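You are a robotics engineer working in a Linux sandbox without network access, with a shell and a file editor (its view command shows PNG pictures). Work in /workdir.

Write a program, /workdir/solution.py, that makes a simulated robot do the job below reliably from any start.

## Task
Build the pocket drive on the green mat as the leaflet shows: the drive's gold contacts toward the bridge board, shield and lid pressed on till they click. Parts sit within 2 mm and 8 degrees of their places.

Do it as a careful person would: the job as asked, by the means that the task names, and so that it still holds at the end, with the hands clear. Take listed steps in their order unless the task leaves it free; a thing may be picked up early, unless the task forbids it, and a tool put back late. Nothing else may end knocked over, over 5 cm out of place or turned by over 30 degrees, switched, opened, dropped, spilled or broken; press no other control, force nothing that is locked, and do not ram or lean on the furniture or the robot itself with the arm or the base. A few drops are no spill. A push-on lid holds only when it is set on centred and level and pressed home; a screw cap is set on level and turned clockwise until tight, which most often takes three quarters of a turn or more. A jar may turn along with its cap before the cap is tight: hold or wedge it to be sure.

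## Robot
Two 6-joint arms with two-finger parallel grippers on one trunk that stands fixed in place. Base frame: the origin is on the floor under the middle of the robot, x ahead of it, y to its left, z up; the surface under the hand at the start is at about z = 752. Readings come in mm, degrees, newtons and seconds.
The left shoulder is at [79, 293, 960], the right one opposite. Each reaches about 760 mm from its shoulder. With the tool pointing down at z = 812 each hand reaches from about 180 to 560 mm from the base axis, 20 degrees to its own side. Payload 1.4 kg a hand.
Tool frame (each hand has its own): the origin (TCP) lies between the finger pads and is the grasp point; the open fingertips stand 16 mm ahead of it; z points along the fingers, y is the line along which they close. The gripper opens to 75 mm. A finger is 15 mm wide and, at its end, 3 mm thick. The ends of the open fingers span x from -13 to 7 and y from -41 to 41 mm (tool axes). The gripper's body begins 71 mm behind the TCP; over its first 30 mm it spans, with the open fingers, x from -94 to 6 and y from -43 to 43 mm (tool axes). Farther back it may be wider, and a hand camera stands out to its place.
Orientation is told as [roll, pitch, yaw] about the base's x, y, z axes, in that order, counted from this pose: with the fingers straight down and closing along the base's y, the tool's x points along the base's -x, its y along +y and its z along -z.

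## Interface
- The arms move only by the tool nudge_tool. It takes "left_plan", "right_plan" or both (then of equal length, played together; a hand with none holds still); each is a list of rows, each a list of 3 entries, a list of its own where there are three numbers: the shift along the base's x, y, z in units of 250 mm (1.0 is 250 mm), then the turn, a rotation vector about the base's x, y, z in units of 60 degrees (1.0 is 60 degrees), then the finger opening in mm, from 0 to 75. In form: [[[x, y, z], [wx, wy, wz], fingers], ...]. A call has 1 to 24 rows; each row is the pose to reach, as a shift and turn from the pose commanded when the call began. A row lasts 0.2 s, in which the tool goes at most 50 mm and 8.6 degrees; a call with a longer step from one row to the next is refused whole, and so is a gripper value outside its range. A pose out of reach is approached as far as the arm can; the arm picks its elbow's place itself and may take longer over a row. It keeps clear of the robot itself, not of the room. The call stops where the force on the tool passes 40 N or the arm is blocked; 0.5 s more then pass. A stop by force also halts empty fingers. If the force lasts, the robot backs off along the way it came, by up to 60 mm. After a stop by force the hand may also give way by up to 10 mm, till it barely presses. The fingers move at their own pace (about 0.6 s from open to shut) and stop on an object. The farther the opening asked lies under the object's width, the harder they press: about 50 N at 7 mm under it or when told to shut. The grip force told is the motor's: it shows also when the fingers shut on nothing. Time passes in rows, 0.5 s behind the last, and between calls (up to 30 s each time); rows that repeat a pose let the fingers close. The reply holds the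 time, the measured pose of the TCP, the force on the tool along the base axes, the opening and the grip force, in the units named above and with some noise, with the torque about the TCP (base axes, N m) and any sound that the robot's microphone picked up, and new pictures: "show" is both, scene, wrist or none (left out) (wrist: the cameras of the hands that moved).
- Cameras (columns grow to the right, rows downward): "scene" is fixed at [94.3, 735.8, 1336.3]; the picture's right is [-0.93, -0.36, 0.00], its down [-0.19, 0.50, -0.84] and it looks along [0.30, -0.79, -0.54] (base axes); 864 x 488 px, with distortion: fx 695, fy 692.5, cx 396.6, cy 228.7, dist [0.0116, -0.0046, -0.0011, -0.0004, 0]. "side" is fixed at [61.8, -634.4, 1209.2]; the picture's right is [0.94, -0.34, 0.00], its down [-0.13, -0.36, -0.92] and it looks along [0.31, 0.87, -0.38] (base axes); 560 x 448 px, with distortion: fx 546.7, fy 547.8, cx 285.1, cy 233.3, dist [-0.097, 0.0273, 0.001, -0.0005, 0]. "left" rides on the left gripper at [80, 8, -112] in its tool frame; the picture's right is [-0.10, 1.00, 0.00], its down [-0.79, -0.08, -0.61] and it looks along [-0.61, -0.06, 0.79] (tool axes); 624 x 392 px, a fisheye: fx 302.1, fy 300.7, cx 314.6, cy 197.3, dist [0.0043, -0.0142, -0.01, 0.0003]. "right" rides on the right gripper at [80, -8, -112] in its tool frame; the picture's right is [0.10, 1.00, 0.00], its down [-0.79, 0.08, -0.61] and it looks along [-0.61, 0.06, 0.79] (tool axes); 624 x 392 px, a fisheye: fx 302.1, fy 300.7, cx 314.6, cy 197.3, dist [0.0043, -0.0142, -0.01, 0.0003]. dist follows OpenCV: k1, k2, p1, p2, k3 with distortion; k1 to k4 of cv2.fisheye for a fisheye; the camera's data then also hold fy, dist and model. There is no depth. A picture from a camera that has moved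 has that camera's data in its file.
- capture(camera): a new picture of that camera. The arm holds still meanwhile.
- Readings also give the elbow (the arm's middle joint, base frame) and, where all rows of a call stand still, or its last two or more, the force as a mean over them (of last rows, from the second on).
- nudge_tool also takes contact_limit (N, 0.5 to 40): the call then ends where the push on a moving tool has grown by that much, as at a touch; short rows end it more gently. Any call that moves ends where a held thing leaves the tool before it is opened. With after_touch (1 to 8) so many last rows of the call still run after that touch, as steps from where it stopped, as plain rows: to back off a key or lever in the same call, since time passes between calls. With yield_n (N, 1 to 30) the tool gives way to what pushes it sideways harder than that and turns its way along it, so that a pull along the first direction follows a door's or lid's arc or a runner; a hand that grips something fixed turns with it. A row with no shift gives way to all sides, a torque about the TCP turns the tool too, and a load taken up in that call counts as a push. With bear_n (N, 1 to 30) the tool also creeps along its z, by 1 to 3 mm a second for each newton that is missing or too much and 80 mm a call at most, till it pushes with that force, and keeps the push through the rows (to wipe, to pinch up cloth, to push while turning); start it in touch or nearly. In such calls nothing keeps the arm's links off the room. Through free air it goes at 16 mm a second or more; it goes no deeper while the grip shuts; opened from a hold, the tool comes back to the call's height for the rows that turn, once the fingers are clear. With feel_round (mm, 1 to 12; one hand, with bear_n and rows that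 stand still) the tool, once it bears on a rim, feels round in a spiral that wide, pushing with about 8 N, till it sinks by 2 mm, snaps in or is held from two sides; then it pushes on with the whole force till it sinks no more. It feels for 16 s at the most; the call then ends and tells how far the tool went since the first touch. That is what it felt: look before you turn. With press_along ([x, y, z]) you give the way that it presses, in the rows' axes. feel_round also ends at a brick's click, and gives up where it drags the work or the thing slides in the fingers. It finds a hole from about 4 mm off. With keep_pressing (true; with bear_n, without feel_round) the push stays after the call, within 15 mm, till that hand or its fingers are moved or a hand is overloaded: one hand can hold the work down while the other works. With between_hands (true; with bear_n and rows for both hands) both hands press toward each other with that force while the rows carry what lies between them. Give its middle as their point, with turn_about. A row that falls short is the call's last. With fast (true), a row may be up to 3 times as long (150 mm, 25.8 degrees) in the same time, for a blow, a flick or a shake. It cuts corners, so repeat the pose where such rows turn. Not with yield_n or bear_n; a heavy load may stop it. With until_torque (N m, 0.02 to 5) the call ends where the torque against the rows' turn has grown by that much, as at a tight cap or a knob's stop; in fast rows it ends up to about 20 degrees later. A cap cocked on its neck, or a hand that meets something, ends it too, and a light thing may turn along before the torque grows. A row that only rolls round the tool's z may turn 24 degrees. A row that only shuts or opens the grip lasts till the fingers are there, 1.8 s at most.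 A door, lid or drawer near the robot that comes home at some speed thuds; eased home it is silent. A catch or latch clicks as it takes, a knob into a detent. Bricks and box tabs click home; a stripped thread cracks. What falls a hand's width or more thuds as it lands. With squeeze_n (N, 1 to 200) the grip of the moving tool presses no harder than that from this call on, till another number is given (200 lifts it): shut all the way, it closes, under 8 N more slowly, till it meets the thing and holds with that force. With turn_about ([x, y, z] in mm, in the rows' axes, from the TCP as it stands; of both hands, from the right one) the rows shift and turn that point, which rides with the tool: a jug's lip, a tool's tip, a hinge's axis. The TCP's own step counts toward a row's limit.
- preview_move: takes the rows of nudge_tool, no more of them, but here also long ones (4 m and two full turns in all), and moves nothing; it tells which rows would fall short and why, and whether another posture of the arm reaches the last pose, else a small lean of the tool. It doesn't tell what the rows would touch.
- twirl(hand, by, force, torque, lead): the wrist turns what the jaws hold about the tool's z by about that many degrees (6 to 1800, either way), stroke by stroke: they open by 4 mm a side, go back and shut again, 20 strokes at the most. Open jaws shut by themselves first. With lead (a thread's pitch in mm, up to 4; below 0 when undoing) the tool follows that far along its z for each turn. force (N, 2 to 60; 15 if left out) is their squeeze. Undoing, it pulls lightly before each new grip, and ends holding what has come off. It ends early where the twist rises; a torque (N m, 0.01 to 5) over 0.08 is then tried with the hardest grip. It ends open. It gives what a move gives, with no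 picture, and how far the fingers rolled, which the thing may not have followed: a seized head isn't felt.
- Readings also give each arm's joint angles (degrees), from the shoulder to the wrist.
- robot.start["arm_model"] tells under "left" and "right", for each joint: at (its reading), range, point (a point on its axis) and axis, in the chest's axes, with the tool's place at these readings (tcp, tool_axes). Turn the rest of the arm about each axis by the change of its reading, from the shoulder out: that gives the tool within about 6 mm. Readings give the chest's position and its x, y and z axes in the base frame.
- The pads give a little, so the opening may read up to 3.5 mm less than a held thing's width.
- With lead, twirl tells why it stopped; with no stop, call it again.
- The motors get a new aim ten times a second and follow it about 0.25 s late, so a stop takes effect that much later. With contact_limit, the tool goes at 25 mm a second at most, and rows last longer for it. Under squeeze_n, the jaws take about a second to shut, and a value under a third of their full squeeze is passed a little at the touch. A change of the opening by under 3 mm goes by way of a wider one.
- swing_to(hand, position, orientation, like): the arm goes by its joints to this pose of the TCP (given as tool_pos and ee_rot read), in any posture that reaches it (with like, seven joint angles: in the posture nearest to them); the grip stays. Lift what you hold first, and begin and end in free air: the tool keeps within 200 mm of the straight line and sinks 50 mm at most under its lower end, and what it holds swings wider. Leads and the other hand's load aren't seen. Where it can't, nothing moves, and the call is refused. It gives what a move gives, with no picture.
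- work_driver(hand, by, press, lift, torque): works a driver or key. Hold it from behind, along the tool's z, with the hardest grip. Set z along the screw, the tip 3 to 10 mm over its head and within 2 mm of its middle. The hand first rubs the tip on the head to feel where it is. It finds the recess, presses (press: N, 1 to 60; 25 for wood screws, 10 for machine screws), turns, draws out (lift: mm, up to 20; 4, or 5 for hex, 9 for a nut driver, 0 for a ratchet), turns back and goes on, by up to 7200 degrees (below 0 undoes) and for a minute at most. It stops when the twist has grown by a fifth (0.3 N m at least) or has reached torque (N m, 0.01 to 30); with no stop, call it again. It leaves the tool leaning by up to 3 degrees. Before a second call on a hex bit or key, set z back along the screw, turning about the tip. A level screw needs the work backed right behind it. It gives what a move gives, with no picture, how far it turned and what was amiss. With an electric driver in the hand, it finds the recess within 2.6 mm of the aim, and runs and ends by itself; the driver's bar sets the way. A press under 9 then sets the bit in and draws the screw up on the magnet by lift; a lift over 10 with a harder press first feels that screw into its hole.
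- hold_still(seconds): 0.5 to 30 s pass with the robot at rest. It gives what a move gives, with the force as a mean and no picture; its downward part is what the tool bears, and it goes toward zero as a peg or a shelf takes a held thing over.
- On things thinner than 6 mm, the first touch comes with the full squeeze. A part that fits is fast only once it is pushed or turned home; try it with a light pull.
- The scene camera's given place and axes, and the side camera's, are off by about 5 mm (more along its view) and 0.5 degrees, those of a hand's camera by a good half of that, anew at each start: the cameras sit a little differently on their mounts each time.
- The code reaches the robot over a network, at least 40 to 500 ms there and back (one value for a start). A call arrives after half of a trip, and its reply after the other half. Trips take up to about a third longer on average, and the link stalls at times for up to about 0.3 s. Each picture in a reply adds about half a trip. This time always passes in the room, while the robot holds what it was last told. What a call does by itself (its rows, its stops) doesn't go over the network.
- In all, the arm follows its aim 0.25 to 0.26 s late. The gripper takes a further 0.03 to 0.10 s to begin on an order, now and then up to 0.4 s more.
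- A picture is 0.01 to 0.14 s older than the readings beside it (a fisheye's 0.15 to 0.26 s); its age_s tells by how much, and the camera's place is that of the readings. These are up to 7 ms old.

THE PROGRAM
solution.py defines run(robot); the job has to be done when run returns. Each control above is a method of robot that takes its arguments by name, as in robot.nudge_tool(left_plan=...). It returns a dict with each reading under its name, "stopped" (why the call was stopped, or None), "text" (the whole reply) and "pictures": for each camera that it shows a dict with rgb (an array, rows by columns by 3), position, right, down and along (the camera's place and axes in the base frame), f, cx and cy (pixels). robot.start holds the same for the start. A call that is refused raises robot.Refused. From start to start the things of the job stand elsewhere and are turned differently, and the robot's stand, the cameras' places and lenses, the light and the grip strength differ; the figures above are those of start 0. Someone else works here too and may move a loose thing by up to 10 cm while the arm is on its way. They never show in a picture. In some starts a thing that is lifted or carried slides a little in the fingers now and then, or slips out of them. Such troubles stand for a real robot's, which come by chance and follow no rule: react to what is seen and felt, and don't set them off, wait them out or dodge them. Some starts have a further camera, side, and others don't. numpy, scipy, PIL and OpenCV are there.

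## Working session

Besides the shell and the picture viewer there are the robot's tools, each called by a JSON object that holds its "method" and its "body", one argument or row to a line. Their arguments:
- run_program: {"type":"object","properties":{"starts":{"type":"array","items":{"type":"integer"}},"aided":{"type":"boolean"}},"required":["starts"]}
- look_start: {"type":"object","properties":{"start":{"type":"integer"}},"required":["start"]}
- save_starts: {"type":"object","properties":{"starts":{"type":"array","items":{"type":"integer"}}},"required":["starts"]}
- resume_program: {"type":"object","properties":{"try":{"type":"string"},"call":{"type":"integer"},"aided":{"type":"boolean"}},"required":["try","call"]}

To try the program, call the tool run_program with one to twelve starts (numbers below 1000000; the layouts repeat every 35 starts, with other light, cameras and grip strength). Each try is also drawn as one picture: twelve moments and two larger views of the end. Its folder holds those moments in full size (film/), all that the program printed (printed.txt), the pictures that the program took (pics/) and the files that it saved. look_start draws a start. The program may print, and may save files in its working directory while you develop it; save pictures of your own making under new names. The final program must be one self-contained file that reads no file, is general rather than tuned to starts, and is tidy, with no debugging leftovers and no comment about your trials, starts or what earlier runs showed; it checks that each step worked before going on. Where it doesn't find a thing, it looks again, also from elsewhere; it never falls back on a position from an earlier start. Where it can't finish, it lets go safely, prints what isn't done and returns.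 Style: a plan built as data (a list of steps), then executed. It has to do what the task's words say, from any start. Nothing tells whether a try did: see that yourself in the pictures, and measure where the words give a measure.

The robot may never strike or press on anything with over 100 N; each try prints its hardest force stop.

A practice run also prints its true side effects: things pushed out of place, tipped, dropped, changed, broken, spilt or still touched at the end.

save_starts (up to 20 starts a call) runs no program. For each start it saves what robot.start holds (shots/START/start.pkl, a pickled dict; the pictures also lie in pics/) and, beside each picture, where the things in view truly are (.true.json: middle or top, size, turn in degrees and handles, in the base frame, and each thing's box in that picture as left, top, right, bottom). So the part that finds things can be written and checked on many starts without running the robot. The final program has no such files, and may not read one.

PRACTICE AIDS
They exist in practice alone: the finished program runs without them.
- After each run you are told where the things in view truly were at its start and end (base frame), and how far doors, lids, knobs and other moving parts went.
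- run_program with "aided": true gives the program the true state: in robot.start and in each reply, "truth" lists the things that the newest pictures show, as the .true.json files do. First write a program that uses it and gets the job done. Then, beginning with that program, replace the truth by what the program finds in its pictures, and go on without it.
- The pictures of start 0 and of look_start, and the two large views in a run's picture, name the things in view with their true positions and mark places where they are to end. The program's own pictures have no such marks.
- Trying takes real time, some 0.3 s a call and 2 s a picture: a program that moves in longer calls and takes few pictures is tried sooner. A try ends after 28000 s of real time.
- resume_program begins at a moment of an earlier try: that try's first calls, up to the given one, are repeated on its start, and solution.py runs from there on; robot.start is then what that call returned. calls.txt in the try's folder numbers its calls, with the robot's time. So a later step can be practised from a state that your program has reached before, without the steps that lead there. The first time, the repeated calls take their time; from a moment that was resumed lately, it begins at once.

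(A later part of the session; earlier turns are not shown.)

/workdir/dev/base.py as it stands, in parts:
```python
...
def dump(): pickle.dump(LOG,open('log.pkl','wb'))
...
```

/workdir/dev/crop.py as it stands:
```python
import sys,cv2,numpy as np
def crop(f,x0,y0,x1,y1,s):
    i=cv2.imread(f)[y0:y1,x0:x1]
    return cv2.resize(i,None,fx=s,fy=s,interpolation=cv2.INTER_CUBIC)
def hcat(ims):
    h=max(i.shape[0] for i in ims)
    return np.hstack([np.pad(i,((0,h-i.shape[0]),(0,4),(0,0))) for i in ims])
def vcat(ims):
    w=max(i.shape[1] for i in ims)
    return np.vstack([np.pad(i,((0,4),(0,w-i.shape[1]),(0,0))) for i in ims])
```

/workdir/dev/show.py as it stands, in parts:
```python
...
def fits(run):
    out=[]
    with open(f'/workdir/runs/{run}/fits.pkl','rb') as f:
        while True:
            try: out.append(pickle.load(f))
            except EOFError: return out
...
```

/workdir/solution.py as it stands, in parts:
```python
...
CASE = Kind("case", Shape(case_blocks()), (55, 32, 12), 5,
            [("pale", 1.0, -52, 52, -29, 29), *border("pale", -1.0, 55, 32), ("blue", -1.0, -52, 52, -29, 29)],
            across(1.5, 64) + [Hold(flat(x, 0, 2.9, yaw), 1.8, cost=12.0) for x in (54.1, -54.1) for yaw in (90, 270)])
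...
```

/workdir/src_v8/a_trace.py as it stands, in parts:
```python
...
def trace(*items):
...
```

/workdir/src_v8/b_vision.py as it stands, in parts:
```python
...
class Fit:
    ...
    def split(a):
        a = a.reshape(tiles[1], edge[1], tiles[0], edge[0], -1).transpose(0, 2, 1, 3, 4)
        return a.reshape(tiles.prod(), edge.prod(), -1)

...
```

```bash
cd /workdir && cp solution.py final_v8.py && sed -n '150,346p' runs/033_start1407/calls.txt | awk '{printf "%s:%s ", $1,$2} END{print ""}' && ls runs/033_start1407/pics | grep png | tr '\n' ' ' | cut -c1-3000; cat runs/033_start1407/pics/100_*.json | head -c 900
```

```text
150:461.6 151:464.8 152:468.3 153:471.6 154:475.4 155:476.6 156:479.9 157:486.7 158:494.4 159:496.3 160:498.3 161:500.6 162:502.3 163:503.7 164:510.3 165:512.1 166:516.0 167:519.0 168:520.2 169:525.3 170:528.0 171:530.1 172:531.4 173:534.5 174:550.8 175:558.0 176:559.8 177:567.6 178:570.7 179:572.7 180:574.1 181:575.5 182:586.0 183:592.3 184:594.1 185:595.3 186:600.5 187:621.6 188:641.7 189:660.4 190:667.0 191:669.2 192:673.9 193:676.4 194:680.4 195:685.4 196:690.9 197:694.8 198:700.7 199:705.7 200:712.3 201:716.0 202:719.6 203:725.4 204:727.7 205:729.7 206:731.5 207:733.0 208:739.8 209:742.0 210:745.1 211:746.3 212:752.4 213:754.8 214:757.4 215:759.2 216:760.4 217:765.9 218:783.4 219:790.1 220:792.3 221:796.9 222:803.8 223:809.0 224:815.0 225:820.6 226:824.4 227:831.0 228:839.3 229:841.4 230:843.4 231:845.3 232:846.7 233:849.9 234:851.7 235:853.5 236:854.4 237:857.0 238:863.9 239:869.0 240:875.1 241:880.8 242:884.4 243:891.0 244:899.0 245:901.1 246:903.2 247:904.6 248:906.0 249:912.7 250:915.1 251:919.3 252:922.5 253:923.7 254:929.7 255:932.1 256:934.7 257:936.4 258:937.6 259:943.1 260:961.6 261:968.1 262:970.3 263:975.0 264:981.7 265:987.7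 266:994.1 267:999.8 268:1003.7 269:1010.2 270:1018.1 271:1020.1 272:1022.1 273:1024.5 274:1025.9 275:1027.3 276:1033.8 277:1036.4 278:1039.9 279:1041.0 280:1047.0 281:1049.4 282:1052.1 283:1053.9 284:1055.1 285:1060.4 286:1077.9 287:1084.5 288:1086.7 289:1091.4 290:1097.7 291:1102.6 292:1108.6 293:1114.5 294:1118.3 295:1124.5 296:1132.7 297:1134.8 298:1136.8 299:1139.1 300:1141.0 301:1142.4 302:1149.1 303:1151.5 304:1155.1 305:1156.2 306:1162.4 307:1165.0 308:1167.7 309:1169.5 310:1170.7 311:1176.2 312:1193.2 313:1199.8 314:1202.0 315:1206.7 316:1213.4 317:1218.5 318:1224.6 319:1230.2 320:1234.1 321:1240.5 322:1248.2 323:1250.3 324:1252.5 325:1253.9 326:1255.3 327:1261.8 328:1264.4 329:1268.5 330:1272.7 331:1276.0 332:1279.2 333:1282.4 334:1286.9 335:1290.0 336:1293.0 337:1296.0 338:1297.2 339:1300.4 340:1305.0 341:1307.0 342:1308.0 343:1309.0 344:1310.4 345:1311.8 346:1316.4 
000_left.png 000_right.png 000_scene.png 000_side.png 003_right.png 004_right.png 006_right.png 011_left.png 012_left.png 014_left.png 016_left.png 018_left.png 019_left.png 021_left.png 025_right.png 031_right.png 034_right.png 039_right.png 043_left.png 050_left.png 051_left.png 053_left.png 054_left.png 055_left.png 057_left.png 058_left.png 062_left.png 063_left.png 065_left.png 070_left.png 071_left.png 072_left.png 074_left.png 075_left.png 079_left.png 085_left.png 086_left.png 092_left.png 093_left.png 095_left.png 099_left.png 100_left.png 102_left.png 103_left.png 108_left.png 113_left.png 114_left.png 116_left.png 117_left.png 118_left.png 119_left.png 123_left.png 127_left.png 129_left.png 130_left.png 131_left.png 132_left.png 133_left.png 137_left.png 144_left.png 145_left.png 152_right.png 153_right.png 154_right.png 155_right.png 160_right.png 161_right.png 162_right.png 163_right.png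 168_right.png 169_right.png 170_right.png 171_right.png 174_right.png 175_right.png 179_left.png 183_left.png 184_left.png 186_left.png 187_left.png 188_left.png 189_left.png 190_left.png 191_left.png 195_left.png 196_left.png 197_left.png 203_left.png 205_left.png 206_left.png 209_left.png 214_left.png 215_left.png 218_left.png 219_left.png 223_left.png 224_left.png 229_left.png 230_left.png 231_left.png 233_left.png 235_left.png 236_left.png 240_right.png 241_right.png 242_right.png 243_right.png 244_right.png 245_right.png 249_left.png 253_left.png 255_left.png 260_left.png 264_left.png 265_left.png 267_left.png 269_left.png 270_left.png 271_left.png 272_left.png 273_left.png 274_left.png 275_left.png 276_left.png 281_left.png 286_left.png 287_left.png 288_left.png 289_left.png 290_left.png 291_left.png 293_left.png 294_left.png 298_left.png 300_left.png 301_left.png 305_left.png 310_left.png 311_left.png 313_left.png 314_left.png 315_left.png 317_left.png 318_left.png 319_left.png 320_left.png 321_left.png 322_left.png 327_left.png 330_left.png 334_left.png 338_left.png 339_left.png 341_left.png 342_left.png 344_left.png 345_left.png 346_left.png 347_left.png 348_left.png 349_left.png 350_left.png 355_left.png 358_left.png 362_left.png 366_left.png 367_left.png 369_left.png 370_left.png 371_left.png 373_left.png 374_left.png 375_left.png 376_left.png 377_left.png 378_left.png 382_left.png 384_left.png 385_left.png 386_left.png 387_left.png 388_left.png 390_left.png 391_left.png 392_left.png 393_left.png 396_left.png 401_left.png 
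{"position": [368.8, 116.1, 884.3], "right": [0.8036, -0.5948, 0.0169], "down": [-0.4616, -0.6051, 0.6487], "along": [-0.3757, -0.5292, -0.7608], "f": 302.1, "cx": 314.6, "cy": 197.3, "fy": 300.7, "dist": [0.0043, -0.0142, -0.01, 0.0003], "model": "fisheye", "age_s": 0.23}
```

```bash
cd /workdir && ./build.sh && cat src/a_trace.py | head -80
```

```text
2652 solution.py


TRACE = {"clock": 0.0, "calls": 0, "fits": 0, "truth": []}


def trace(*items):
    def short(item):
        if isinstance(item, np.ndarray):
            return np.array2string(item, precision=2, suppress_small=True, max_line_width=200)
        if isinstance(item, (list, tuple)):
            return "(" + " ".join(map(short, item)) + ")"
        return f"{item:.2f}" if isinstance(item, (float, np.floating)) else str(item)
    with open("trace.txt", "a") as f:
        f.write(f"{TRACE['calls']} " + " ".join(map(short, items)) + "\n")


def trace_call(arm, aim, reply):
    TRACE["calls"] += 1
    if reply.get("truth"):
        TRACE["truth"] = reply["truth"]
    odd = [line for line in reply["text"].split("\n") if not line.startswith(("left", "right", "clock", "chest", "force stops")) or "reach" in line]
    trace("  .", arm.name[0], reply["clock"], np.r_[arm.hand[:3, 3], yaw_of(arm.hand)].round(1),
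          "miss", (arm.read[:3, 3] - aim[:3, 3]).round(1), "F", arm.force, "w", arm.width, reply[arm.name + "_grip_force"],
          "q", np.delete(reply[arm.name + "_joint angles"], 2).round().astype(int), "PIC" * bool(reply["pictures"]), reply["stopped"] or "", *odd)
    import pickle
    with open("calls.pkl", "ab") as f:
        pickle.dump(dict(call=TRACE["calls"], arm=arm.name, aim=aim, read=arm.read, hand=arm.hand, errors=arm.errors,
                         reply={k: v for k, v in reply.items() if k not in ("pictures", "text")}), f)


def trace_truth(*words):
    case = next((t for t in TRACE["truth"] if t["name"] == "lower case half"), None)
    out = []
    for t in TRACE["truth"]:
        if any(w in t["name"] for w in words) and abs(t["centre"][1]) < 330 and t["name"].split()[0] not in ("parts", "donor", "board", "burnt"):
            text = f"{t['centre'][0]:.0f},{t['centre'][1]:.0f} y{t['yaw']:.0f}"
            if case and t is not case and math.dist(t["centre"][:2], case["centre"][:2]) < 62:
                xy = carry(inv(flat(*case["centre"], case["yaw"])), t["centre"])
                text = f"in {xy[0]:.1f},{xy[1]:.1f} y{wrap(t['yaw'] - case['yaw']):.0f}"
            out.append(f"{t['name'].split()[-1]} {text} t{t['tilt']} z{t['foot_top_z'][0] - 752:.0f}")
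    if out:
        trace("    truth", " | ".join(out))


def trace_fit(sight, shape, fit, guess, tag):
    import pickle
    TRACE["fits"] += 1
    if fit is not None and not tag.startswith(("measure", "hunt")):
        trace(tag, to_six(inv(guess) @ fit.T), fit.misfit, fit.seen)
    with open("fits.pkl", "ab") as f:
        pickle.dump(dict(call=TRACE["calls"], tag=tag, arm=sight.arm.name, blocks=[tuple(vars(b).values()) for b in shape.blocks], guess=guess,
                         T=None if fit is None else fit.T, misfit=fit and fit.misfit, tips=sight.arm.tips, width=sight.arm.width,
                         gain=sight.gain, camera=sight.camera, in_hand=sight.arm.held and sight.arm.held.in_hand,
                         held=sight.arm.held and sight.arm.held.kind.name), f)



def trace_found(world):
    for t in world.loose:
        trace("found", t.kind.name, t.measured, t.upset, world.state[t.slot])


def trace_trouble(trouble):
    import traceback
    trace("TROUBLE", trouble, "" if isinstance(trouble, Trouble) else "CRASH " + traceback.format_exc())
```

{"method": "run_program", "body": {
  "starts": [1407,192],
  "aided": true
}}

```text
start 1407: the program ran to its end; ended at 555 s after 178 calls; force stops 0; side effects: none; picture: runs/034_start1407/film.png
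truly, at the start (base frame, mm): lower case half middle [472.0, -128.0, 758.0], turned 99.0 degrees; blue corner bumper middle [447.0, 24.0, 758.0], turned -99.0 degrees; blue corner bumper middle [209.0, 173.0, 758.0], turned 138.0 degrees; blue corner bumper middle [266.0, 104.0, 758.0], turned 68.0 degrees; blue corner bumper middle [404.0, 79.0, 758.0], turned 19.0 degrees; green bridge board middle [365.0, 184.0, 770.0], turned -89.0 degrees; small bare drive middle [435.0, 186.0, 770.0], turned -89.0 degrees; brass chip shield middle [315.0, 183.0, 769.0], turned -89.0 degrees; ribbed case lid middle [342.0, -86.0, 758.0], turned 47.0 degrees; parts board middle [385.0, 185.0, 761.0], turned -89.0 degrees; head stack middle [275.0, 373.0, 773.0], turned -90.0 degrees; donor board middle [265.0, -285.0, 770.0], turned -90.0 degrees; board rest middle [265.0, -285.0, 759.0], turned -90.0 degrees; parts board middle [275.0, 420.0, 764.0], turned -90.0 degrees; blue magnet yoke middle [275.0, 436.0, 769.0], turned -90.0 degrees; clear service cover middle [445.0, 420.0, 773.0], turned -90.0 degrees
truly, at the end (base frame, mm): lower case half middle [307.0, 44.0, 758.0], turned -121.0 degrees; blue corner bumper middle [314.0, 11.0, 761.0], turned -121.0 degrees; blue corner bumper middle [274.0, 35.0, 761.0], turned 149.0 degrees; blue corner bumper middle [311.0, 95.0, 761.0], turned 59.0 degrees; blue corner bumper middle [351.0, 71.0, 761.0], turned -31.0 degrees; green bridge board middle [285.0, 7.0, 761.0], turned -121.0 degrees; small bare drive middle [312.0, 53.0, 762.0], turned -121.0 degrees; brass chip shield middle [292.0, 3.0, 761.0], turned -122.0 degrees; ribbed case lid middle [307.0, 44.0, 765.0], turned -121.0 degrees; head stack middle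 [275.0, 373.0, 773.0], turned -90.0 degrees; brass thumb screw middle [240.0, -430.0, 773.0], turned -90.0 degrees; blue magnet yoke middle [275.0, 436.0, 769.0], turned -90.0 degrees; parts board middle [275.0, 420.0, 764.0], turned -90.0 degrees; donor board middle [265.0, -285.0, 770.0], turned -90.0 degrees; silver magnet yoke middle [275.0, 478.0, 771.0], turned -90.0 degrees; screw rest middle [240.0, -430.0, 759.0], turned -90.0 degrees
bumper 4 into its pocket: the fingers did not close on the bumper as they should
The pocket drive is built.

start 192: the program ran to its end; ended at 671 s after 219 calls; force stops 0; side effects: none; picture: runs/034_start192/film.png
truly, at the start (base frame, mm): lower case half middle [586.0, -15.0, 758.0], turned 100.0 degrees; blue corner bumper middle [368.0, 194.0, 758.0], turned 72.0 degrees; blue corner bumper middle [511.0, -73.0, 758.0], turned 24.0 degrees; blue corner bumper middle [431.0, 187.0, 758.0], turned -129.0 degrees; blue corner bumper middle [428.0, 65.0, 758.0], turned 83.0 degrees; green bridge board middle [538.0, 132.0, 770.0], turned -90.0 degrees; small bare drive middle [608.0, 132.0, 770.0], turned -90.0 degrees; brass chip shield middle [488.0, 133.0, 769.0], turned -90.0 degrees; ribbed case lid middle [433.0, -111.0, 758.0], turned -87.0 degrees; silver magnet yoke middle [425.0, 428.0, 771.0], turned -90.0 degrees; white air filter middle [400.0, 550.0, 760.0], turned -100.0 degrees; blue magnet yoke middle [425.0, 386.0, 769.0], turned -90.0 degrees; donor board middle [415.0, -335.0, 770.0], turned -90.0 degrees; board rest middle [415.0, -335.0, 759.0], turned -90.0 degrees; parts board middle [425.0, 370.0, 764.0], turned -90.0 degrees; head stack middle [425.0, 323.0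, 773.0], turned -90.0 degrees
truly, at the end (base frame, mm): lower case half middle [392.0, -8.0, 758.0], turned 179.0 degrees; blue corner bumper middle [439.0, 14.0, 761.0], turned -1.0 degrees; blue corner bumper middle [438.0, -32.0, 761.0], turned -91.0 degrees; blue corner bumper middle [368.0, -31.0, 761.0], turned 179.0 degrees; blue corner bumper middle [368.0, 16.0, 761.0], turned 89.0 degrees; green bridge board middle [350.0, -7.0, 761.0], turned 179.0 degrees; small bare drive middle [403.0, -9.0, 762.0], turned 179.0 degrees; brass chip shield middle [350.0, -15.0, 761.0], turned -91.0 degrees; ribbed case lid middle [392.0, -8.0, 764.0], turned 179.0 degrees; donor board middle [415.0, -335.0, 770.0], turned -90.0 degrees; brass thumb screw middle [390.0, -480.0, 773.0], turned -90.0 degrees; blue magnet yoke middle [425.0, 386.0, 769.0], turned -90.0 degrees; silver magnet yoke middle [425.0, 428.0, 771.0], turned -90.0 degrees; head stack middle [425.0, 323.0, 773.0], turned -90.0 degrees; board rest middle [415.0, -335.0, 759.0], turned -90.0 degrees; parts board middle [425.0, 370.0, 764.0], turned -90.0 degrees
drive between the bumpers, contacts toward the board: the left arm stopped in row 8 (left hand): the held thing left the tool
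The pocket drive is built.
```

```bash
cd /workdir && cp final_v8.py solution.py && python - <<'E'
import cv2, numpy as np, glob, os
fs=sorted(glob.glob('runs/033_start1407/pics/*.png'))
sel=[f for f in fs if 200<=int(os.path.basename(f)[:3])<=274]
ims=[]
for f in sel:
    im=cv2.imread(f)[0:300,112:512]; im=cv2.resize(im,(266,200),interpolation=cv2.INTER_AREA); cv2.putText(im,os.path.basename(f)[:5],(3,16),0,.55,(0,255,255),2); ims.append(im)
while len(ims)%6: ims.append(np.zeros_like(ims[0]))
cv2.imwrite('view/s1.png',np.vstack([np.hstack(ims[i:i+6]) for i in range(0,len(ims),6)]))
print(len(sel))
E
```

```text
35
```

View /workdir/view/s1.png

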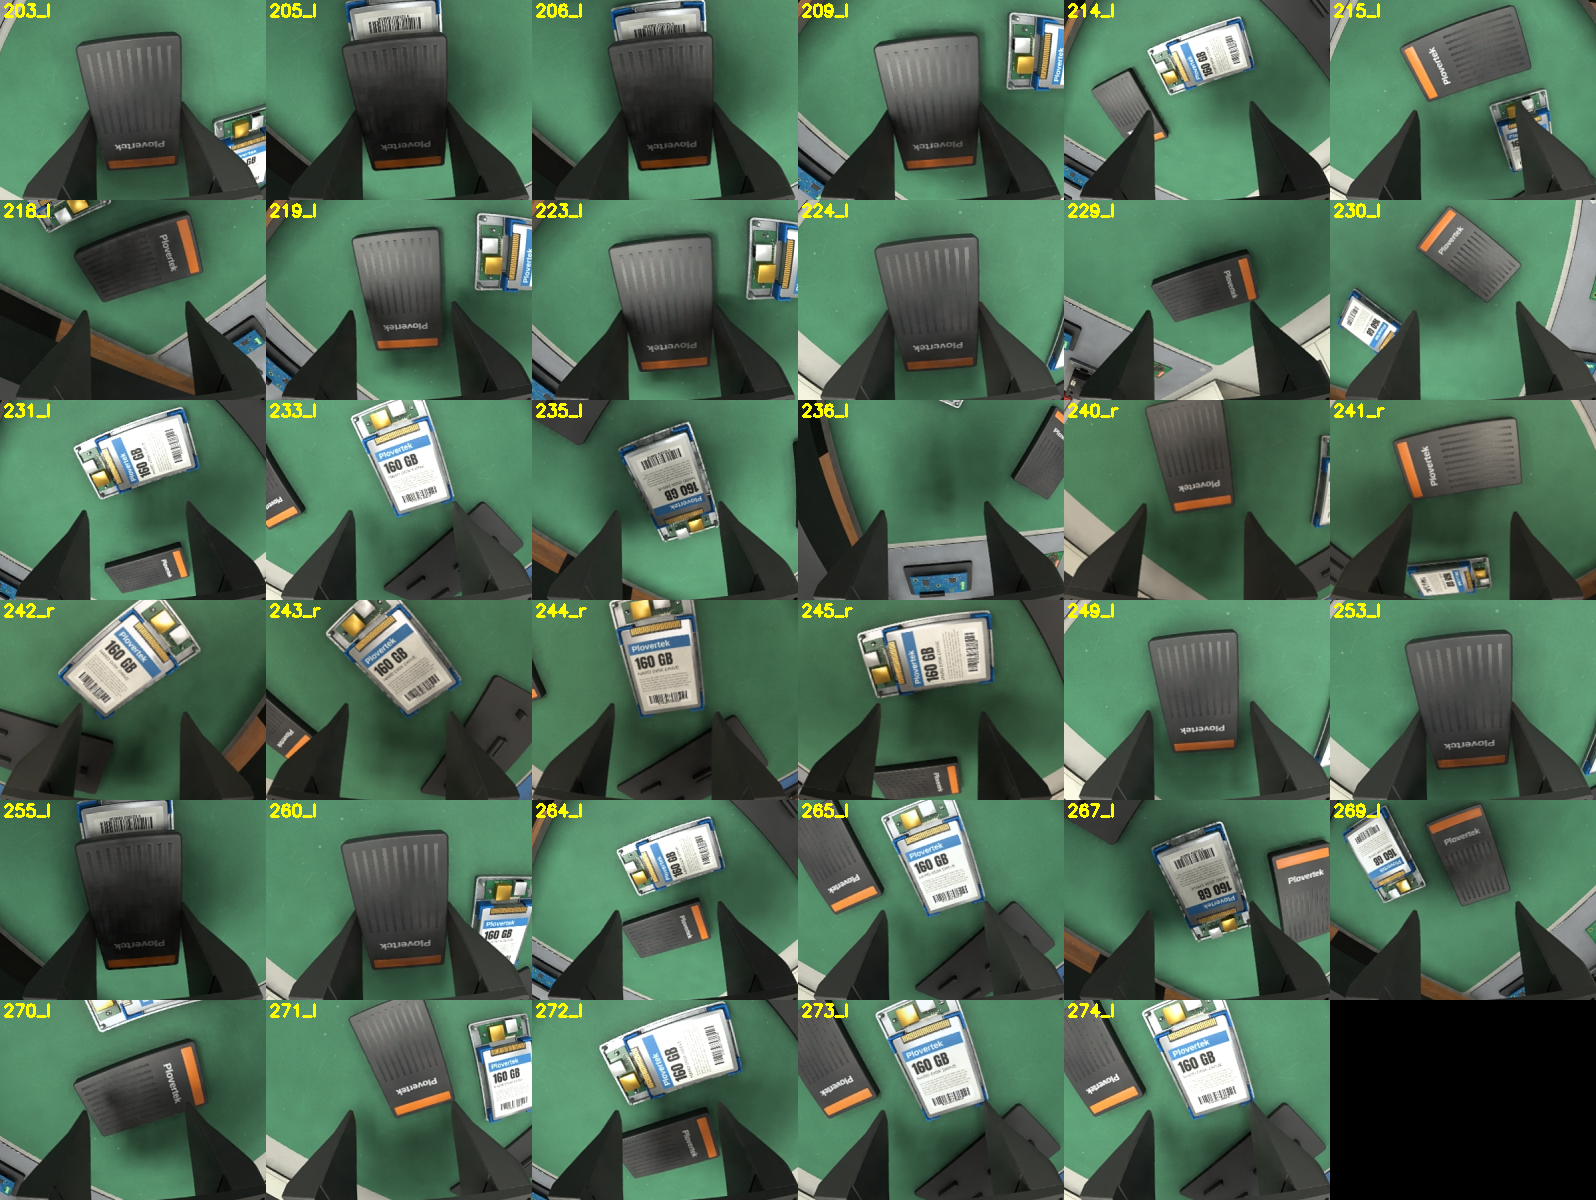

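```bash
cd /workdir && cat dev/lib.py | head -50 && sed -n '/^def believable/,/^$/p;/^def refine_twice/,/^$/p;/^def fit_noise/,/^$/p' solution.py && sed -n '/^class Planner/,/^class Aim/p' solution.py | head -260
```

```text
import sys,os,glob,pickle,json,time
os.environ.setdefault('OPENBLAS_NUM_THREADS','1')
for _f in sorted(glob.glob('/workdir/src/[a-z]_*.py')): exec(compile(open(_f).read(),_f,'exec'))
sys.path.insert(0,'/workdir/dev')
from crop import hcat,vcat
def loadpic(path):
    path=path[:-4] if path.endswith('.png') else path
    d=json.load(open(path+'.json')); d['rgb']=cv2.imread(path+'.png')[...,::-1]
    return View(d)
def overlay(view,items,s=5,pad=10,box=None,plain=False):
    px=np.vstack([view.project(carry(T,sh.points)) for sh,T in items])
    lo=np.maximum(px.min(0)-pad,0).astype(int); hi=np.minimum(px.max(0)+pad,(view.width,view.height)).astype(int)
    if box is not None: lo,hi=np.array(box[:2]),np.array(box[2:])
    im=cv2.resize(view.rgb[lo[1]:hi[1],lo[0]:hi[0],::-1],None,fx=s,fy=s,interpolation=cv2.INTER_CUBIC)
    if plain: return im
    for sh,T in items:
        c,o=sh.draw(view,T,np.r_[lo,hi-lo],s); l=sh.label[o][c]
        e=np.zeros(l.shape,bool); e[:-1]|=l[1:]!=l[:-1]; e[:,:-1]|=l[:,1:]!=l[:,:-1]
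        im[e]=(0,0,255)
    return im
def rectify(view,T,x0,x1,y0,y1,z,s):
    X,Y=np.meshgrid(np.arange(x0,x1,1/s)+.5/s,np.arange(y1,y0,-1/s)-.5/s)
    px=view.project(carry(T,np.dstack([X,Y,np.full_like(X,z)]))).astype(np.float32)
    return cv2.remap(view.rgb[...,::-1],px[...,0],px[...,1],cv2.INTER_CUBIC)
np.set_printoptions(suppress=True,precision=2,linewidth=170)
def refine_twice(view, shape, guess, prior, reach, start=None):
    """As `refine`, but against a second fit where one outline may have been taken for another.

def believable(fit, kind, gain, least_seen=0.45, clutter=0.0):
    return (fit is not None and fit.misfit < kind.misfit + clutter and fit.seen > least_seen
            and (kind is CASE or tinted(fit, gain)))

def fit_noise(fit, kind):
    """Covariance of a fitted pose, with the errors that sharpness and shading cause."""
    along = np.r_[inv(fit.T)[:3, 3], 0, 0, 0] * (0.0025 if kind.big else 0.03)
    return (2 * inv(fit.info + spread(30, 30, 30, 20, 20, 20)) + np.outer(along, along)
            + np.diag(np.square([0.1, 0.1, 0.1, 0.25, 0.25, 0.05])))

class Planner:
    def __init__(self, world):
        self.world = world
        self.grips = {kind: Grips(kind) for kinds in LIES.values() for kind in kinds}

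    def strain(self, arm, hands, margin=0.0):
        """Cost of true hand poses: 0 well within reach, infinite out of it or too near the leaflet's stand."""
        room = arm.room(hands) - margin
        bulk = BULK @ np.swapaxes(hands[..., :3, :3], -1, -2) + hands[..., None, :3, 3]
        low, high = self.world.mat_bounds()
        clear = (bulk[..., 0] - 0.4 * (bulk[..., 2] - TABLE) < high[0] + 30).all(-1)
        costs = np.where((room > 3) & clear, np.square(np.maximum(0, 14 - room) / 7), np.inf)
        if bulk[..., 2].min() < NEIGHBOURS:
            beside = ((bulk[..., 2] < NEIGHBOURS) & ((bulk[..., 1] < low[1] - 15) | (bulk[..., 1] > high[1] + 15))).any(-1)
            costs = costs + 30.0 * (beside | hits(bulk, self.world.boxes(), 6.0))
            costs = costs + np.where(bulk[..., 2].min(-1) < TABLE + 7, np.inf, 0)
        shortfalls = sum((norm(hands[..., :3, 3] - T[:3, 3], axis=-1) < 25)
                         & (norm(hands[..., :3, :3] - T[:3, :3], axis=(-2, -1)) < 0.35) for T in arm.shortfalls)
        return costs + np.where(shortfalls > 1, np.inf, 15.0 * shortfalls)

    def goal_strain(self, arm, kind, goals, grips, seat=None):
        """Cost of holding a part at goals. If these are poses of a seat, the work round it has to be in reach too."""
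        if seat is None:
            return self.strain(arm, goals @ grips)
        return np.max([self.strain(arm, goals @ grips, 7.0)]
                      + [self.strain(arm, goals @ (inv(seat) @ T @ grips)) for T in stations(kind, seat, grips)], 0)

    def crowding(self, thing):
        """For each opening and each grip, the cost of what stands in the fingers' way where a thing lies."""
        place, costs = thing.place, []
        boxes = self.world.boxes(thing, thing.middle) + [(place @ T, half) for T, half in thing.riders]
        boxes = [(T, half) for T, half in boxes if norm(T[:2, 3] - place[:2, 3]) < 130 + norm(half[:2])]
        for points in self.grips[thing.kind].on_pick:
            fingers = carry(place, points)
            costs.append(2.0 * len(costs) + 2.0 * hits(fingers, boxes, 4.0)
                         + 30.0 * hits(fingers, boxes, 0.5) + np.where(fingers[..., 2].min(1) < TABLE - 1, np.inf, 0))
        return np.array(costs)

    def pick_costs(self, arm, thing, crowding):
        """Cost of each grip on a thing where it lies."""
        grips = self.grips[thing.kind]
        failures = sum(12.0 * (grips.holds == hold) for hold in thing.failed_holds)
        return grips.costs + crowding.min(0) + failures + self.strain(arm, thing.place @ grips.picks)

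    def seat_costs(self, kind, seat):
        """Cost of each grip at a seat: the fingers have to find room, and the camera has to see the case."""
        grips = self.grips[kind]
        earlier = [k for k in list(SEATS)[:list(SEATS).index(kind)] if not self.world.inside(k)]
        to_come = [block.at(T) for k in earlier for T in SEATS[k][:COUNTS[k]] for block in k.shape.blocks]
        boxes = [box for block in self.world.case.shape.blocks + to_come for box in block_boxes(block)]
        fingers = carry(seat, np.concatenate([grips.fingers(0), grips.fingers(RELEASE_GAP)], 1)[grips.exact])
        hidden = np.maximum(0, inv(seat @ grips.poses[grips.exact])[:, 0, 3]) / 12
        costs = np.full(len(grips.exact), np.inf)
        costs[grips.exact] = np.where(hits(fingers, boxes, 0.5), np.inf, hidden + 1.5 * hits(fingers, boxes, 1.5))
        return costs

    def carry_costs(self, arm, kind, costs, goals, seat=None):
        """Cost of each goal with each grip; only the cheapest grips are worked out."""
        chosen = [i for i in np.argsort(costs)[:16] if np.isfinite(costs[i])]
        total = np.full((len(goals), len(costs)), np.inf)
        for i in chosen:
            total[:, i] = costs[i] + self.goal_strain(arm, kind, goals, self.grips[kind].poses[i], seat)
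        return total

    def best_move(self, thing, goals, extra=0.0, grip_costs=0.0, seat=None):
        """The cheapest move of a thing to one of these goals, each with its extra cost."""
        grips, crowding, moves = self.grips[thing.kind], self.crowding(thing), []
        for arm in self.world.arms:
            costs = self.carry_costs(arm, thing.kind, self.pick_costs(arm, thing, crowding) + grip_costs, goals, seat)
            costs += np.reshape(extra, (-1, 1)) + 0.3 * (arm is not self.world.active)
            goal, i = np.unravel_index(costs.argmin(), costs.shape)
            opening = min(75.0, grips.widths[i] + PICK_GAPS[crowding[:, i].argmin()])
            moves.append(Move(costs[goal, i], arm, thing, grips.holds[i], grips.picks[i], grips.poses[i], grips.widths[i],
                              opening, goals[goal], seat))
        return min(moves, key=lambda move: move.cost)

    def elbow_room(self, thing, spots):
        """For each pose of a thing, how far the bare mat would reach round it."""
        plot, room, half = self.world.plot, self.world.free_room(thing), thing.kind.half
        outline = np.array([(x * half[0], y * half[1], 0, 1) for x in np.linspace(-1, 1, 7) for y in (-1, 0, 1)])
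        cells = np.round(((spots @ outline.T)[:, :2] - plot.corner[:, None]) / plot.step).astype(int)
        return room[np.clip(cells[:, 0], 0, room.shape[0] - 1), np.clip(cells[:, 1], 0, room.shape[1] - 1)].min(1)

    def free_spots(self, thing, ample=34.0):
        """Poses on the mat where a thing would lie with room for the fingers round it, and how cramped they are."""
        low, high = self.world.mat_bounds()
        spots = np.array([flat(x, y, TABLE, yaw) for x in np.arange(low[0] + 30, high[0] - 30, 18)
                          for y in np.arange(low[1] + 30, high[1] - 30, 18) for yaw in range(0, 360, 30)])
        least = self.elbow_room(thing, spots)
        roomy = least >= min(16, least.max())
        return spots[roomy], np.square(np.maximum(0, ample - least[roomy]) / 12) + np.where(least.max() < 6, np.inf, 0)

    def handy_spots(self, thing, ample=34.0):
        """Free spots, a cost for how cramped and far they are, and one that is low where both arms get at them well."""
        spots, cramped = self.free_spots(thing, ample)
        reach = [self.strain(arm, spots @ self.grips[thing.kind].poses[0]) for arm in self.world.arms]
        far = norm(spots[:, :2, 3] - thing.place[:2, 3], axis=1) / 300
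        return spots, cramped + far, np.minimum(reach, 10).sum(0)

    def onward_costs(self, kind, spots, targets):
        """For each spot, the least cost of taking a part from there to one of the (goal, grip costs, seat) targets."""
        grips, best = self.grips[kind], np.full(len(spots), np.inf)
        for arm in self.world.arms:
            at_goal = np.min([grips.costs + costs + self.goal_strain(arm, kind, goal, grips.poses, seat)
                              for goal, costs, seat in targets], 0)
            best = np.minimum(best, self.carry_costs(arm, kind, at_goal, spots).min(1))
        return best

    def by_way_of_mat(self, thing, targets):
        """The move to a free spot from which the targets are best reached; failing that, to a handier spot."""
        spots, costs, unhandy = self.handy_spots(thing)
        onward = np.minimum(self.onward_costs(thing.kind, spots, targets), 30 + unhandy)
        move = self.best_move(thing, spots, costs + onward)
        move.cost, move.final = move.cost + DETOUR, False
        return move

    def toward_seat(self, things, seats):
        """The next move that gets one of these things into one of these seats."""
        targets = [(self.world.case.place @ seat, self.seat_costs(things[0].kind, seat), seat) for seat in seats]
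        moves = [self.best_move(thing, goal[None], 0.0, costs, seat) for thing in things for goal, costs, seat in targets]
        if min(move.cost for move in moves) > DETOUR + 1:
            moves += [self.by_way_of_mat(thing, targets) for thing in things]
        return min(moves, key=lambda move: move.cost)

    def tips(self, kind):
        """The poses in which a lying part is set down to fall toward upright, and the cost of each grip for that."""
        grips = self.grips[kind]
        for vector in kind.turns:
            turn = pose(turn=vector)
            turn[2, 3] = -carry(turn, kind.shape.points)[:, 2].min()
            after = turn @ grips.poses
            fitting = (np.abs(grips.poses[:, :3, 1] @ vector) > 0.9 * norm(vector)) & (after[:, 2, 2] > 0.68)
            fitting &= (after[:, 2, :3] @ BULK.T + after[:, 2, 3:]).min(1) > 7
            yield turn, np.where(fitting, 0.0, np.inf)

    def toward_upright(self, thing):
        """The next move for an upset part: tipped over toward upright if that can be done, else onto the free mat."""
        kind, tips = thing.kind, list(self.tips(thing.kind))
        spots, costs, unhandy = self.handy_spots(thing, 60.0 if tips else 34.0)
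        if tips and tilt_of(thing.place) < 22:
            move = min((self.best_move(thing, spots @ turn, costs + unhandy / 2, fitting) for turn, fitting in tips),
                       key=lambda move: move.cost)
            if move.cost < 55:
                return move
        onward = [self.carry_costs(arm, kind, self.grips[kind].costs + fitting, spots).min(1)
                  for arm in self.world.arms for _, fitting in tips]
        onward = np.minimum(np.min(onward, 0), 80) if tips else 0.0
        return self.best_move(thing, spots, 2 * costs + unhandy + onward)

    def rest_for(self, arm):
        """A free spot for the part that an arm holds."""
        thing = arm.held
        spots, costs, unhandy = self.handy_spots(thing)
        costs = costs + unhandy / 2 + self.strain(arm, spots @ thing.move.grip)
        if not np.isfinite(costs.min()):
            raise Trouble(f"there is no free place within reach for the {thing.kind.name}")
        return dataclasses.replace(thing.move, goal=spots[costs.argmin()], seat=None)

    def site_costs(self, sites, todo):
        """For each pose of the case, about what the work that is left would cost. `todo` holds (kind, seats) pairs."""
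        total = np.zeros(len(sites))
        crowding = {thing: self.crowding(thing) for thing in self.world.known()}
        picks = {(arm, thing): self.pick_costs(arm, thing, crowding[thing]) for arm in self.world.arms for thing in crowding}
        for kind, seats in todo:
            best = np.full(len(sites), np.inf)
            for seat in seats:
                at_seat = self.seat_costs(kind, seat)
                for arm in self.world.arms:
                    direct = np.min([picks[arm, t] for t in self.world.known(kind)] + [self.grips[kind].costs + DETOUR], 0)
                    best = np.minimum(best, self.carry_costs(arm, kind, direct + at_seat, sites @ seat, seat).min(1))
            total += best
        return total

    def toward_site(self, todo, content):
        """The next move of the case toward a good place to build, or None if it may stay.

        If `content`, it stays wherever the work can be done at all; if not, only where it has some room to slide.
        """
        case, slide = self.world.case, 0.0 if content else 4.0
        nearby = np.array([moved(case.place, slide * turn_about(2, angle)[0]) for angle in (0, 90, 180, 270)])
        stay = self.site_costs(nearby, todo).max()
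        if content and np.isfinite(stay):
            return None
        spots, cramped = self.free_spots(case)
        costs = self.site_costs(spots, todo) + cramped
        if stay <= costs.min() + 2 * DETOUR and np.isfinite(stay):
            return None
        if not np.isfinite(costs).any():
            raise Trouble("there is no free place within reach for the case")
        move = self.best_move(case, spots, costs)
        if move.cost > costs.min() + 40:
            move = self.by_way_of_mat(case, [(spots[i], costs[i] - costs.min(), None) for i in np.argsort(costs)[:12]])
        return None if stay <= move.cost + DETOUR / 2 and np.isfinite(stay) else move

    def presser(self, top):
        """(arm, hand pose) for pressing down on a spot."""
        hands = np.array([top @ flat(0, 0, 0, yaw) for yaw in range(0, 360, 45)])
        options = [(cost + 1.5 * (arm is not self.world.active) + abs(wrap(yaw_of(hand) - yaw_of(arm.hand))) / 60, arm, hand)
                   for arm in self.world.arms if self.world.close_looks[arm] >= 4
                   for cost, hand in zip(self.strain(arm, hands), hands)]
        cost, arm, hand = min(options, key=lambda option: option[0])
        if not np.isfinite(cost):
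            raise Trouble("the spot to press is out of reach")
        return arm, hand

    def dragger(self, thing):
        """(arm, hand pose on top of a large part, shift) for sliding the part nearer over the bare mat."""
        place, options = thing.place, []
        shifts = np.array([turn_about(2, angle)[:, 0] * length for angle in range(0, 360, 15) for length in (25, 50, 75)])
        cramped = sum(np.maximum(0, limit - self.elbow_room(thing, np.array([moved(place, share * s) for s in shifts])))
                      for share, limit in ((0.5, 6), (1.0, 16)))
        for arm in self.world.arms:
            out = place[:2, 3] - arm.base[:2]
            best = np.argmin(norm(out + shifts[:, :2], axis=1) + 4 * cramped)
            top = carry(place, (0, 0, FLOOR if thing.kind is CASE else thing.kind.half[2]))
            for pitch, turn, inward in itertools.product((16, 24, 32, 38, 46), (0, 20, -20), (-20, 0, 15)):
                spot = top + (*(-inward * out / norm(out)), 5.5 * math.sin(math.radians(pitch)))
                hand = flat(*spot, math.degrees(math.atan2(out[1], out[0])) + turn) @ pose(turn=(0, -pitch, 0))
                strain = self.strain(arm, np.array([hand, moved(hand, shifts[best])])).sum()
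                options.append((strain + (pitch / 20) ** 2 + abs(turn) / 20 + inward / 4 + norm(out + shifts[best, :2]) / 10,
                                arm, hand, shifts[best]))
        cost, *option = min(options, key=lambda option: option[0])
        if not (np.isfinite(cost) and thing.kind.big and place[2, 3] < TABLE + 1):
            raise Trouble(f"no way was found to move the {thing.kind.name}")
        return option

    def viewpoint(self, arm, point, distance, unlike=(), lean=0.0):
        """(cost, hand pose) from which the arm's camera sees a point well, if possible turned away from some yaws."""
        eye, hands, costs = inv(arm.tips)[:3, 3], [], []
        leans = [*itertools.product((0, 12, 24, -12), (0,), (16, 25)), (36, 0, 16), (42, 0, 16)]
        leans += itertools.product((0, 18), (25, -25, 40, -40), (20,))
        for (pitch, roll, slant), yaw in itertools.product(leans, range(0, 360, 15)):
            ray = np.array([math.sin(math.radians(slant)), 0, -math.cos(math.radians(slant))])
            turn = turn_about(2, yaw) @ turn_about(0, roll) @ turn_about(1, -pitch)
            hands.append(pose(point - turn @ (eye + distance * ray), turn))
            hands[-1][2, 3] = max(hands[-1][2, 3], VIEW_HEIGHT + 0.6 * abs(roll))
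            alike = sum(max(0, 90 - abs(wrap(yaw - other))) / 15 for other in unlike)
            costs.append(((pitch - lean) / 12) ** 2 + (roll / 10) ** 2 + slant / 30 + alike)
        hands = np.array(hands)
        joints = arm.joints_for(hands)
        costs = costs + self.strain(arm, hands) + np.abs(joints - arm.joints).mean(1) / 40 + np.abs(joints[:, 5]) / 150
        return costs.min() + 1.5 * (arm is not self.world.active), hands[costs.argmin()]


# ---------------------------------------------------------------- handling

SQUEEZE = 30.0
CLEAR = 17.0
HOVER = 22.0
HIGH = 110.0
FIRM_PRESS, PRESS_LIMIT = 12.0, 32.0
SAG_ON_GRIP = 0.7
PRESS_SPOTS = {SHIELD: (0.0, 0.0), LID: (0.0, 28.0, -28.0)}
# How far a fitted part may seem to be from its seat: sideways, upward at its highest corner, and in yaw.
TOLERANCES = {BOARD: (1.7, 2.6, 5.0), BUMPER: (1.7, 1.9, 7.0), DRIVE: (2.0, 3.5, 3.0)}


def height_at(off, x):
    """How high a part that is so far off its seat stands at x along it."""
    return off[2] - x * math.radians(off[4])
```

```bash
cd /workdir/dev && cat > aside.py <<'E'
from show import *
rows=[]
for d in sorted(glob.glob('/workdir/runs/03[0-24]_start*')+glob.glob('/workdir/runs/029_start*')):
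    run=os.path.basename(d)
    L=open(d+'/trace.txt').read().split('\n')
    F=[f for f in fits(run) if f['held']=='ribbed case lid' or (f['held'] or '').endswith('lid')]
    calls=sorted({f['call'] for f in F if f['tag'].startswith('measure')})
    out=[l for l in L if l and int(l.split()[0]) in calls and 'measure' in l]
    print(run,' || '.join(' '.join(l.split()[:1]+l.split()[-4:]) for l in out)[:230])
E
python aside.py 2>&1 | head -60; grep -m3 measure ../runs/034_start192/trace.txt
```

```text
029_start111 
029_start114 
029_start116 
029_start124 
029_start127 
029_start128 
029_start131 
029_start133 
029_start134 
029_start135 
029_start136 
029_start137 
030_start140 
030_start141 
030_start142 
030_start143 
030_start145 
030_start147 
030_start149 
030_start151 
030_start154 
030_start164 
030_start173 
030_start174 
031_start179 
031_start181 
031_start182 
031_start183 
031_start185 
031_start186 
031_start187 
031_start188 
031_start190 
031_start191 
031_start192 177 case (0.21 0.05 True)
031_start193 
032_start194 
032_start195 
032_start196 
032_start197 
032_start198 
032_start200 
032_start201 
032_start202 
032_start203 
032_start204 
032_start205 
032_start206 
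034_start1407 
034_start192 
9 not measured lid (0.51 1.00 True)
166   . l 506.80 [397.3  96.9 824.  -55.2] miss [-11.4 103.6  47.3] F [ 4.  -2.3 -0.4] w 33.90 0.10 q [ 33  38  85  54  88 -21] PIC stopped in row 8 (left hand): the held thing left the tool; the commanded pose is now the measured one stopped in row 8 (left hand): the held thing left the tool; the commanded pose is now the measured one
```

```bash
cd /workdir/dev && grep -n "trace" ../src/e_world.py ../src/g_job.py | head -30; cat > aside.py <<'E'
from show import *
for d in sorted(glob.glob('/workdir/runs/03[0-24]_start*')+glob.glob('/workdir/runs/029_start*')):
    run=os.path.basename(d)
    F=[f for f in fits(run) if (f['held'] or '').endswith('lid')]
    print(run,[(f['call'],f['tag'][:12],None if f['misfit'] is None else round(float(f['misfit']),2)) for f in F if 'held' not in f['tag']][:6])
E
python aside.py 2>&1 | head -8
```

```text
../src/e_world.py:100:    trace("board end", misfits)
../src/e_world.py:157:        trace("   view", self.kind.name, self.kind.up, fit and to_six(inv(eye @ self.start) @ fit.T), fit and fit.misfit, good)
../src/e_world.py:253:        trace("update", thing.kind.name, to_six(inv(self._expect(sight, thing, self.state)[0]) @ fit.T), surprise @ weight @ surprise, fit.misfit, fit.seen)
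../src/e_world.py:363:            trace("tips", arm.name, self.tip_fits[arm][-1], fit.misfit)
../src/e_world.py:414:        reach = 2 * sight.view.focal[0] * math.sqrt(np.trace(doubt[:3, :3])) / norm(T[:3, 3])
../src/e_world.py:416:        trace_fit(sight, thing.shape, fit, T, 'measure ' + thing.kind.name)
../src/e_world.py:425:        trace("not measured", thing.kind.name, fit and (fit.misfit, fit.seen, tinted(fit, sight.gain)))
../src/e_world.py:447:            trace("identify", kind.name, guess[:2, 3], fit and (fit.misfit, fit.seen, tinted(fit, sight.gain)))
../src/e_world.py:451:            trace_fit(sight, thing.shape, fit, fit.T, 'hunt ' + thing.kind.name)
../src/e_world.py:481:                trace("search", kind.name, kind.up, guess[:3, 3], level, fit and (fit.misfit, fit.seen, tinted(fit, sight.gain)))
../src/e_world.py:550:        trace_fit(sight, thing.shape, fit, arm.tips @ thing.gripped, 'held ' + thing.kind.name)
../src/g_job.py:211:            trace("examined", thing.kind.name, LIES[best.kind.sort].index(best.kind), [(LIES[g.kind.sort].index(g.kind), np.array(g.misfits)) for g in sorted(guesses, key=lambda g: np.mean(g.misfits))[:4]], to_state(best.place))
../src/g_job.py:212:            trace_truth(thing.kind.name.split()[-1])
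../src/g_job.py:234:        trace("pick", thing.kind.name, to_six(thing.place), "moved", distance, angle)
../src/g_job.py:235:        trace_truth(thing.kind.name.split()[-1])
../src/g_job.py:240:        trace("move", move.arm.name, move.thing.kind.name, to_six(move.pick), to_six(move.goal), move.cost, move.seat is not None)
../src/g_job.py:251:        trace("drag", arm.name, to_state(top), shift)
../src/g_job.py:259:            trace_truth(thing.kind.name.split()[-1])
../src/g_job.py:272:            trace("gripped", off, arm.width, move.width)
../src/g_job.py:322:        trace_truth(thing.kind.name.split()[-1], "lower", "bridge")
../src/g_job.py:349:            trace("touch", "pressing", arm.pressing(), "grip off by", wrong)
../src/g_job.py:372:        trace("landed", kind.name, off, "pressing", arm.pressing())
../src/g_job.py:377:                trace("deeper", off, "pressing", arm.pressing())
../src/g_job.py:388:            trace("drive hover", edge, off)
../src/g_job.py:393:        trace("hooked", off, height_at(off, edge), "pressing", arm.pressing())
../src/g_job.py:398:            trace("slid in", off, height_at(off, edge), height_at(off, -edge), "pressing", arm.pressing())
../src/g_job.py:401:                trace("laid", off, "pressing", arm.pressing())
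../src/g_job.py:417:        trace("hooked", off, height_at(off, edge), "pressing", arm.pressing())
../src/g_job.py:420:            trace("laid", off, "pressing", arm.pressing())
../src/g_job.py:470:        trace_found(world)
029_start111 [(143, 'measure case', 0.31), (144, 'measure case', 0.3)]
029_start114 [(254, 'measure case', 0.37), (255, 'measure case', 0.36)]
029_start116 [(230, 'measure case', 0.37), (231, 'measure case', 0.43)]
029_start124 [(194, 'measure case', 0.35), (195, 'measure case', 0.31), (199, 'measure case', 0.29), (202, 'measure case', 0.27)]
029_start127 [(168, 'measure case', 0.41), (169, 'measure case', 0.4)]
029_start128 [(208, 'measure case', 0.52), (209, 'measure case', 0.5)]
029_start131 [(150, 'measure case', 0.4), (151, 'measure case', 0.39)]
029_start133 [(491, 'measure case', 0.29), (492, 'measure case', 0.28)]
```

```bash
cd /workdir/dev && cat > aside.py <<'E'
from show import *
rows=[]
for d in sorted(glob.glob('/workdir/runs/03[0-24]_start*')+glob.glob('/workdir/runs/029_start*')):
    run=os.path.basename(d)
    L=[l.split() for l in open(d+'/trace.txt')]
    out=[]
    for f in fits(run):
        if (f['held'] or '').endswith('lid') and f['tag']=='measure case':
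            u=[l for l in L if l and l[0]==str(f['call']) and ((l[1]=='update' and l[2]=='case') or l[1:4]==['not','measured','case'])]
            for l in u[:1]:
                m,s=(l[-2],l[-1]) if l[1]=='update' else (l[-3].strip('('),l[-2])
                rows.append((run,f['call'],float(m),float(s),l[1]=='update'))
import pickle; pickle.dump(rows,open('/tmp/aside.pkl','wb'))
a=np.array([r[2:] for r in rows],float)
print(len(rows),'misfit pct',np.percentile(a[:,0],[50,90,97,100]),'seen pct',np.percentile(a[:,1],[0,3,10,25,50,90]), 'limit',CASE.misfit)
print(sorted(rows,key=lambda r:r[3])[:10]); print(sorted(rows,key=lambda r:-r[2])[:8])
E
python aside.py; sed -n '/^def refine(/,/^def refine_twice/p' ../solution.py; sed -n '/    def visit/,/^    def [a-z_]*(self.*$/p' ../solution.py | head -50
```

```text
112 misfit pct [0.36 0.43 0.48 0.52] seen pct [0.05 0.2  0.22 0.28 0.32 0.37] limit 0.48
[('031_start192', 177, 0.21, 0.05, False), ('031_start183', 237, 0.39, 0.18, True), ('031_start183', 241, 0.41, 0.19, True), ('029_start124', 199, 0.29, 0.2, True), ('031_start183', 232, 0.42, 0.2, True), ('031_start182', 140, 0.38, 0.21, True), ('031_start183', 233, 0.43, 0.21, True), ('032_start194', 192, 0.33, 0.21, True), ('032_start194', 193, 0.35, 0.21, True), ('032_start203', 152, 0.28, 0.21, True)]
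[('029_start128', 208, 0.52, 0.27, True), ('029_start128', 209, 0.5, 0.28, True), ('032_start201', 261, 0.49, 0.28, True), ('032_start201', 262, 0.48, 0.27, True), ('031_start193', 178, 0.47, 0.35, True), ('031_start192', 202, 0.46, 0.31, True), ('030_start164', 209, 0.45, 0.37, True), ('031_start192', 203, 0.45, 0.32, True)]
def refine(view, shape, guess, prior, reach=2, tile=24, start=None, fine=True, steps=8):
    """Pose of the shape in the camera's frame.

    `prior` tells how firmly the guess holds, in the shape's axes; `reach` is how many pixels it may be off.
    """
    T, fit = guess if start is None else start, None
    stages = [(k, 1.0, True) for k in (8, 4, 2, 1) if 2 * k <= reach] + [(1, 0.6, False)] * fine
    for factor, blur, merge in stages:
        small = view.shrunk(factor)
        for _ in range(steps):
            result = compare(small, shape, T, blur, merge, 2 * tile if merge else tile, 0.4 + 0.5 / factor)
            if result is None:
                if factor == 1:
                    return None
                break
            fit, pull = result
            step = np.linalg.solve(fit.info + prior, pull - prior @ to_six(inv(guess) @ T))
            change = np.abs(small.project(carry(T @ from_six(step), shape.points[::7]))
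                            - small.project(carry(T, shape.points[::7]))).max()
            T = T @ from_six(step * min(1.0, 2.5 / max(change, 1e-6)))
            if change < (0.3 if merge else 0.1):
                break
    fit.T = T
    return fit


def refine_twice(view, shape, guess, prior, reach, start=None):
    def visit(self, arm, hand, opening=None, clearance=0.0):
        """Brings a hand to a true pose, with the other one out of the way, and looks from there."""
        self.park(self.world.arms[arm.side > 0])
        if arm in self.parked:
            clearance = max(clearance, 60.0)
        self.parked.discard(arm)
        self.world.active = arm
        arm.travel(hand, opening, clearance)
        return self.world.see(arm)

    def look_at(self, point, distance=190.0, arms=None, unlike=(), lean=0.0):
```

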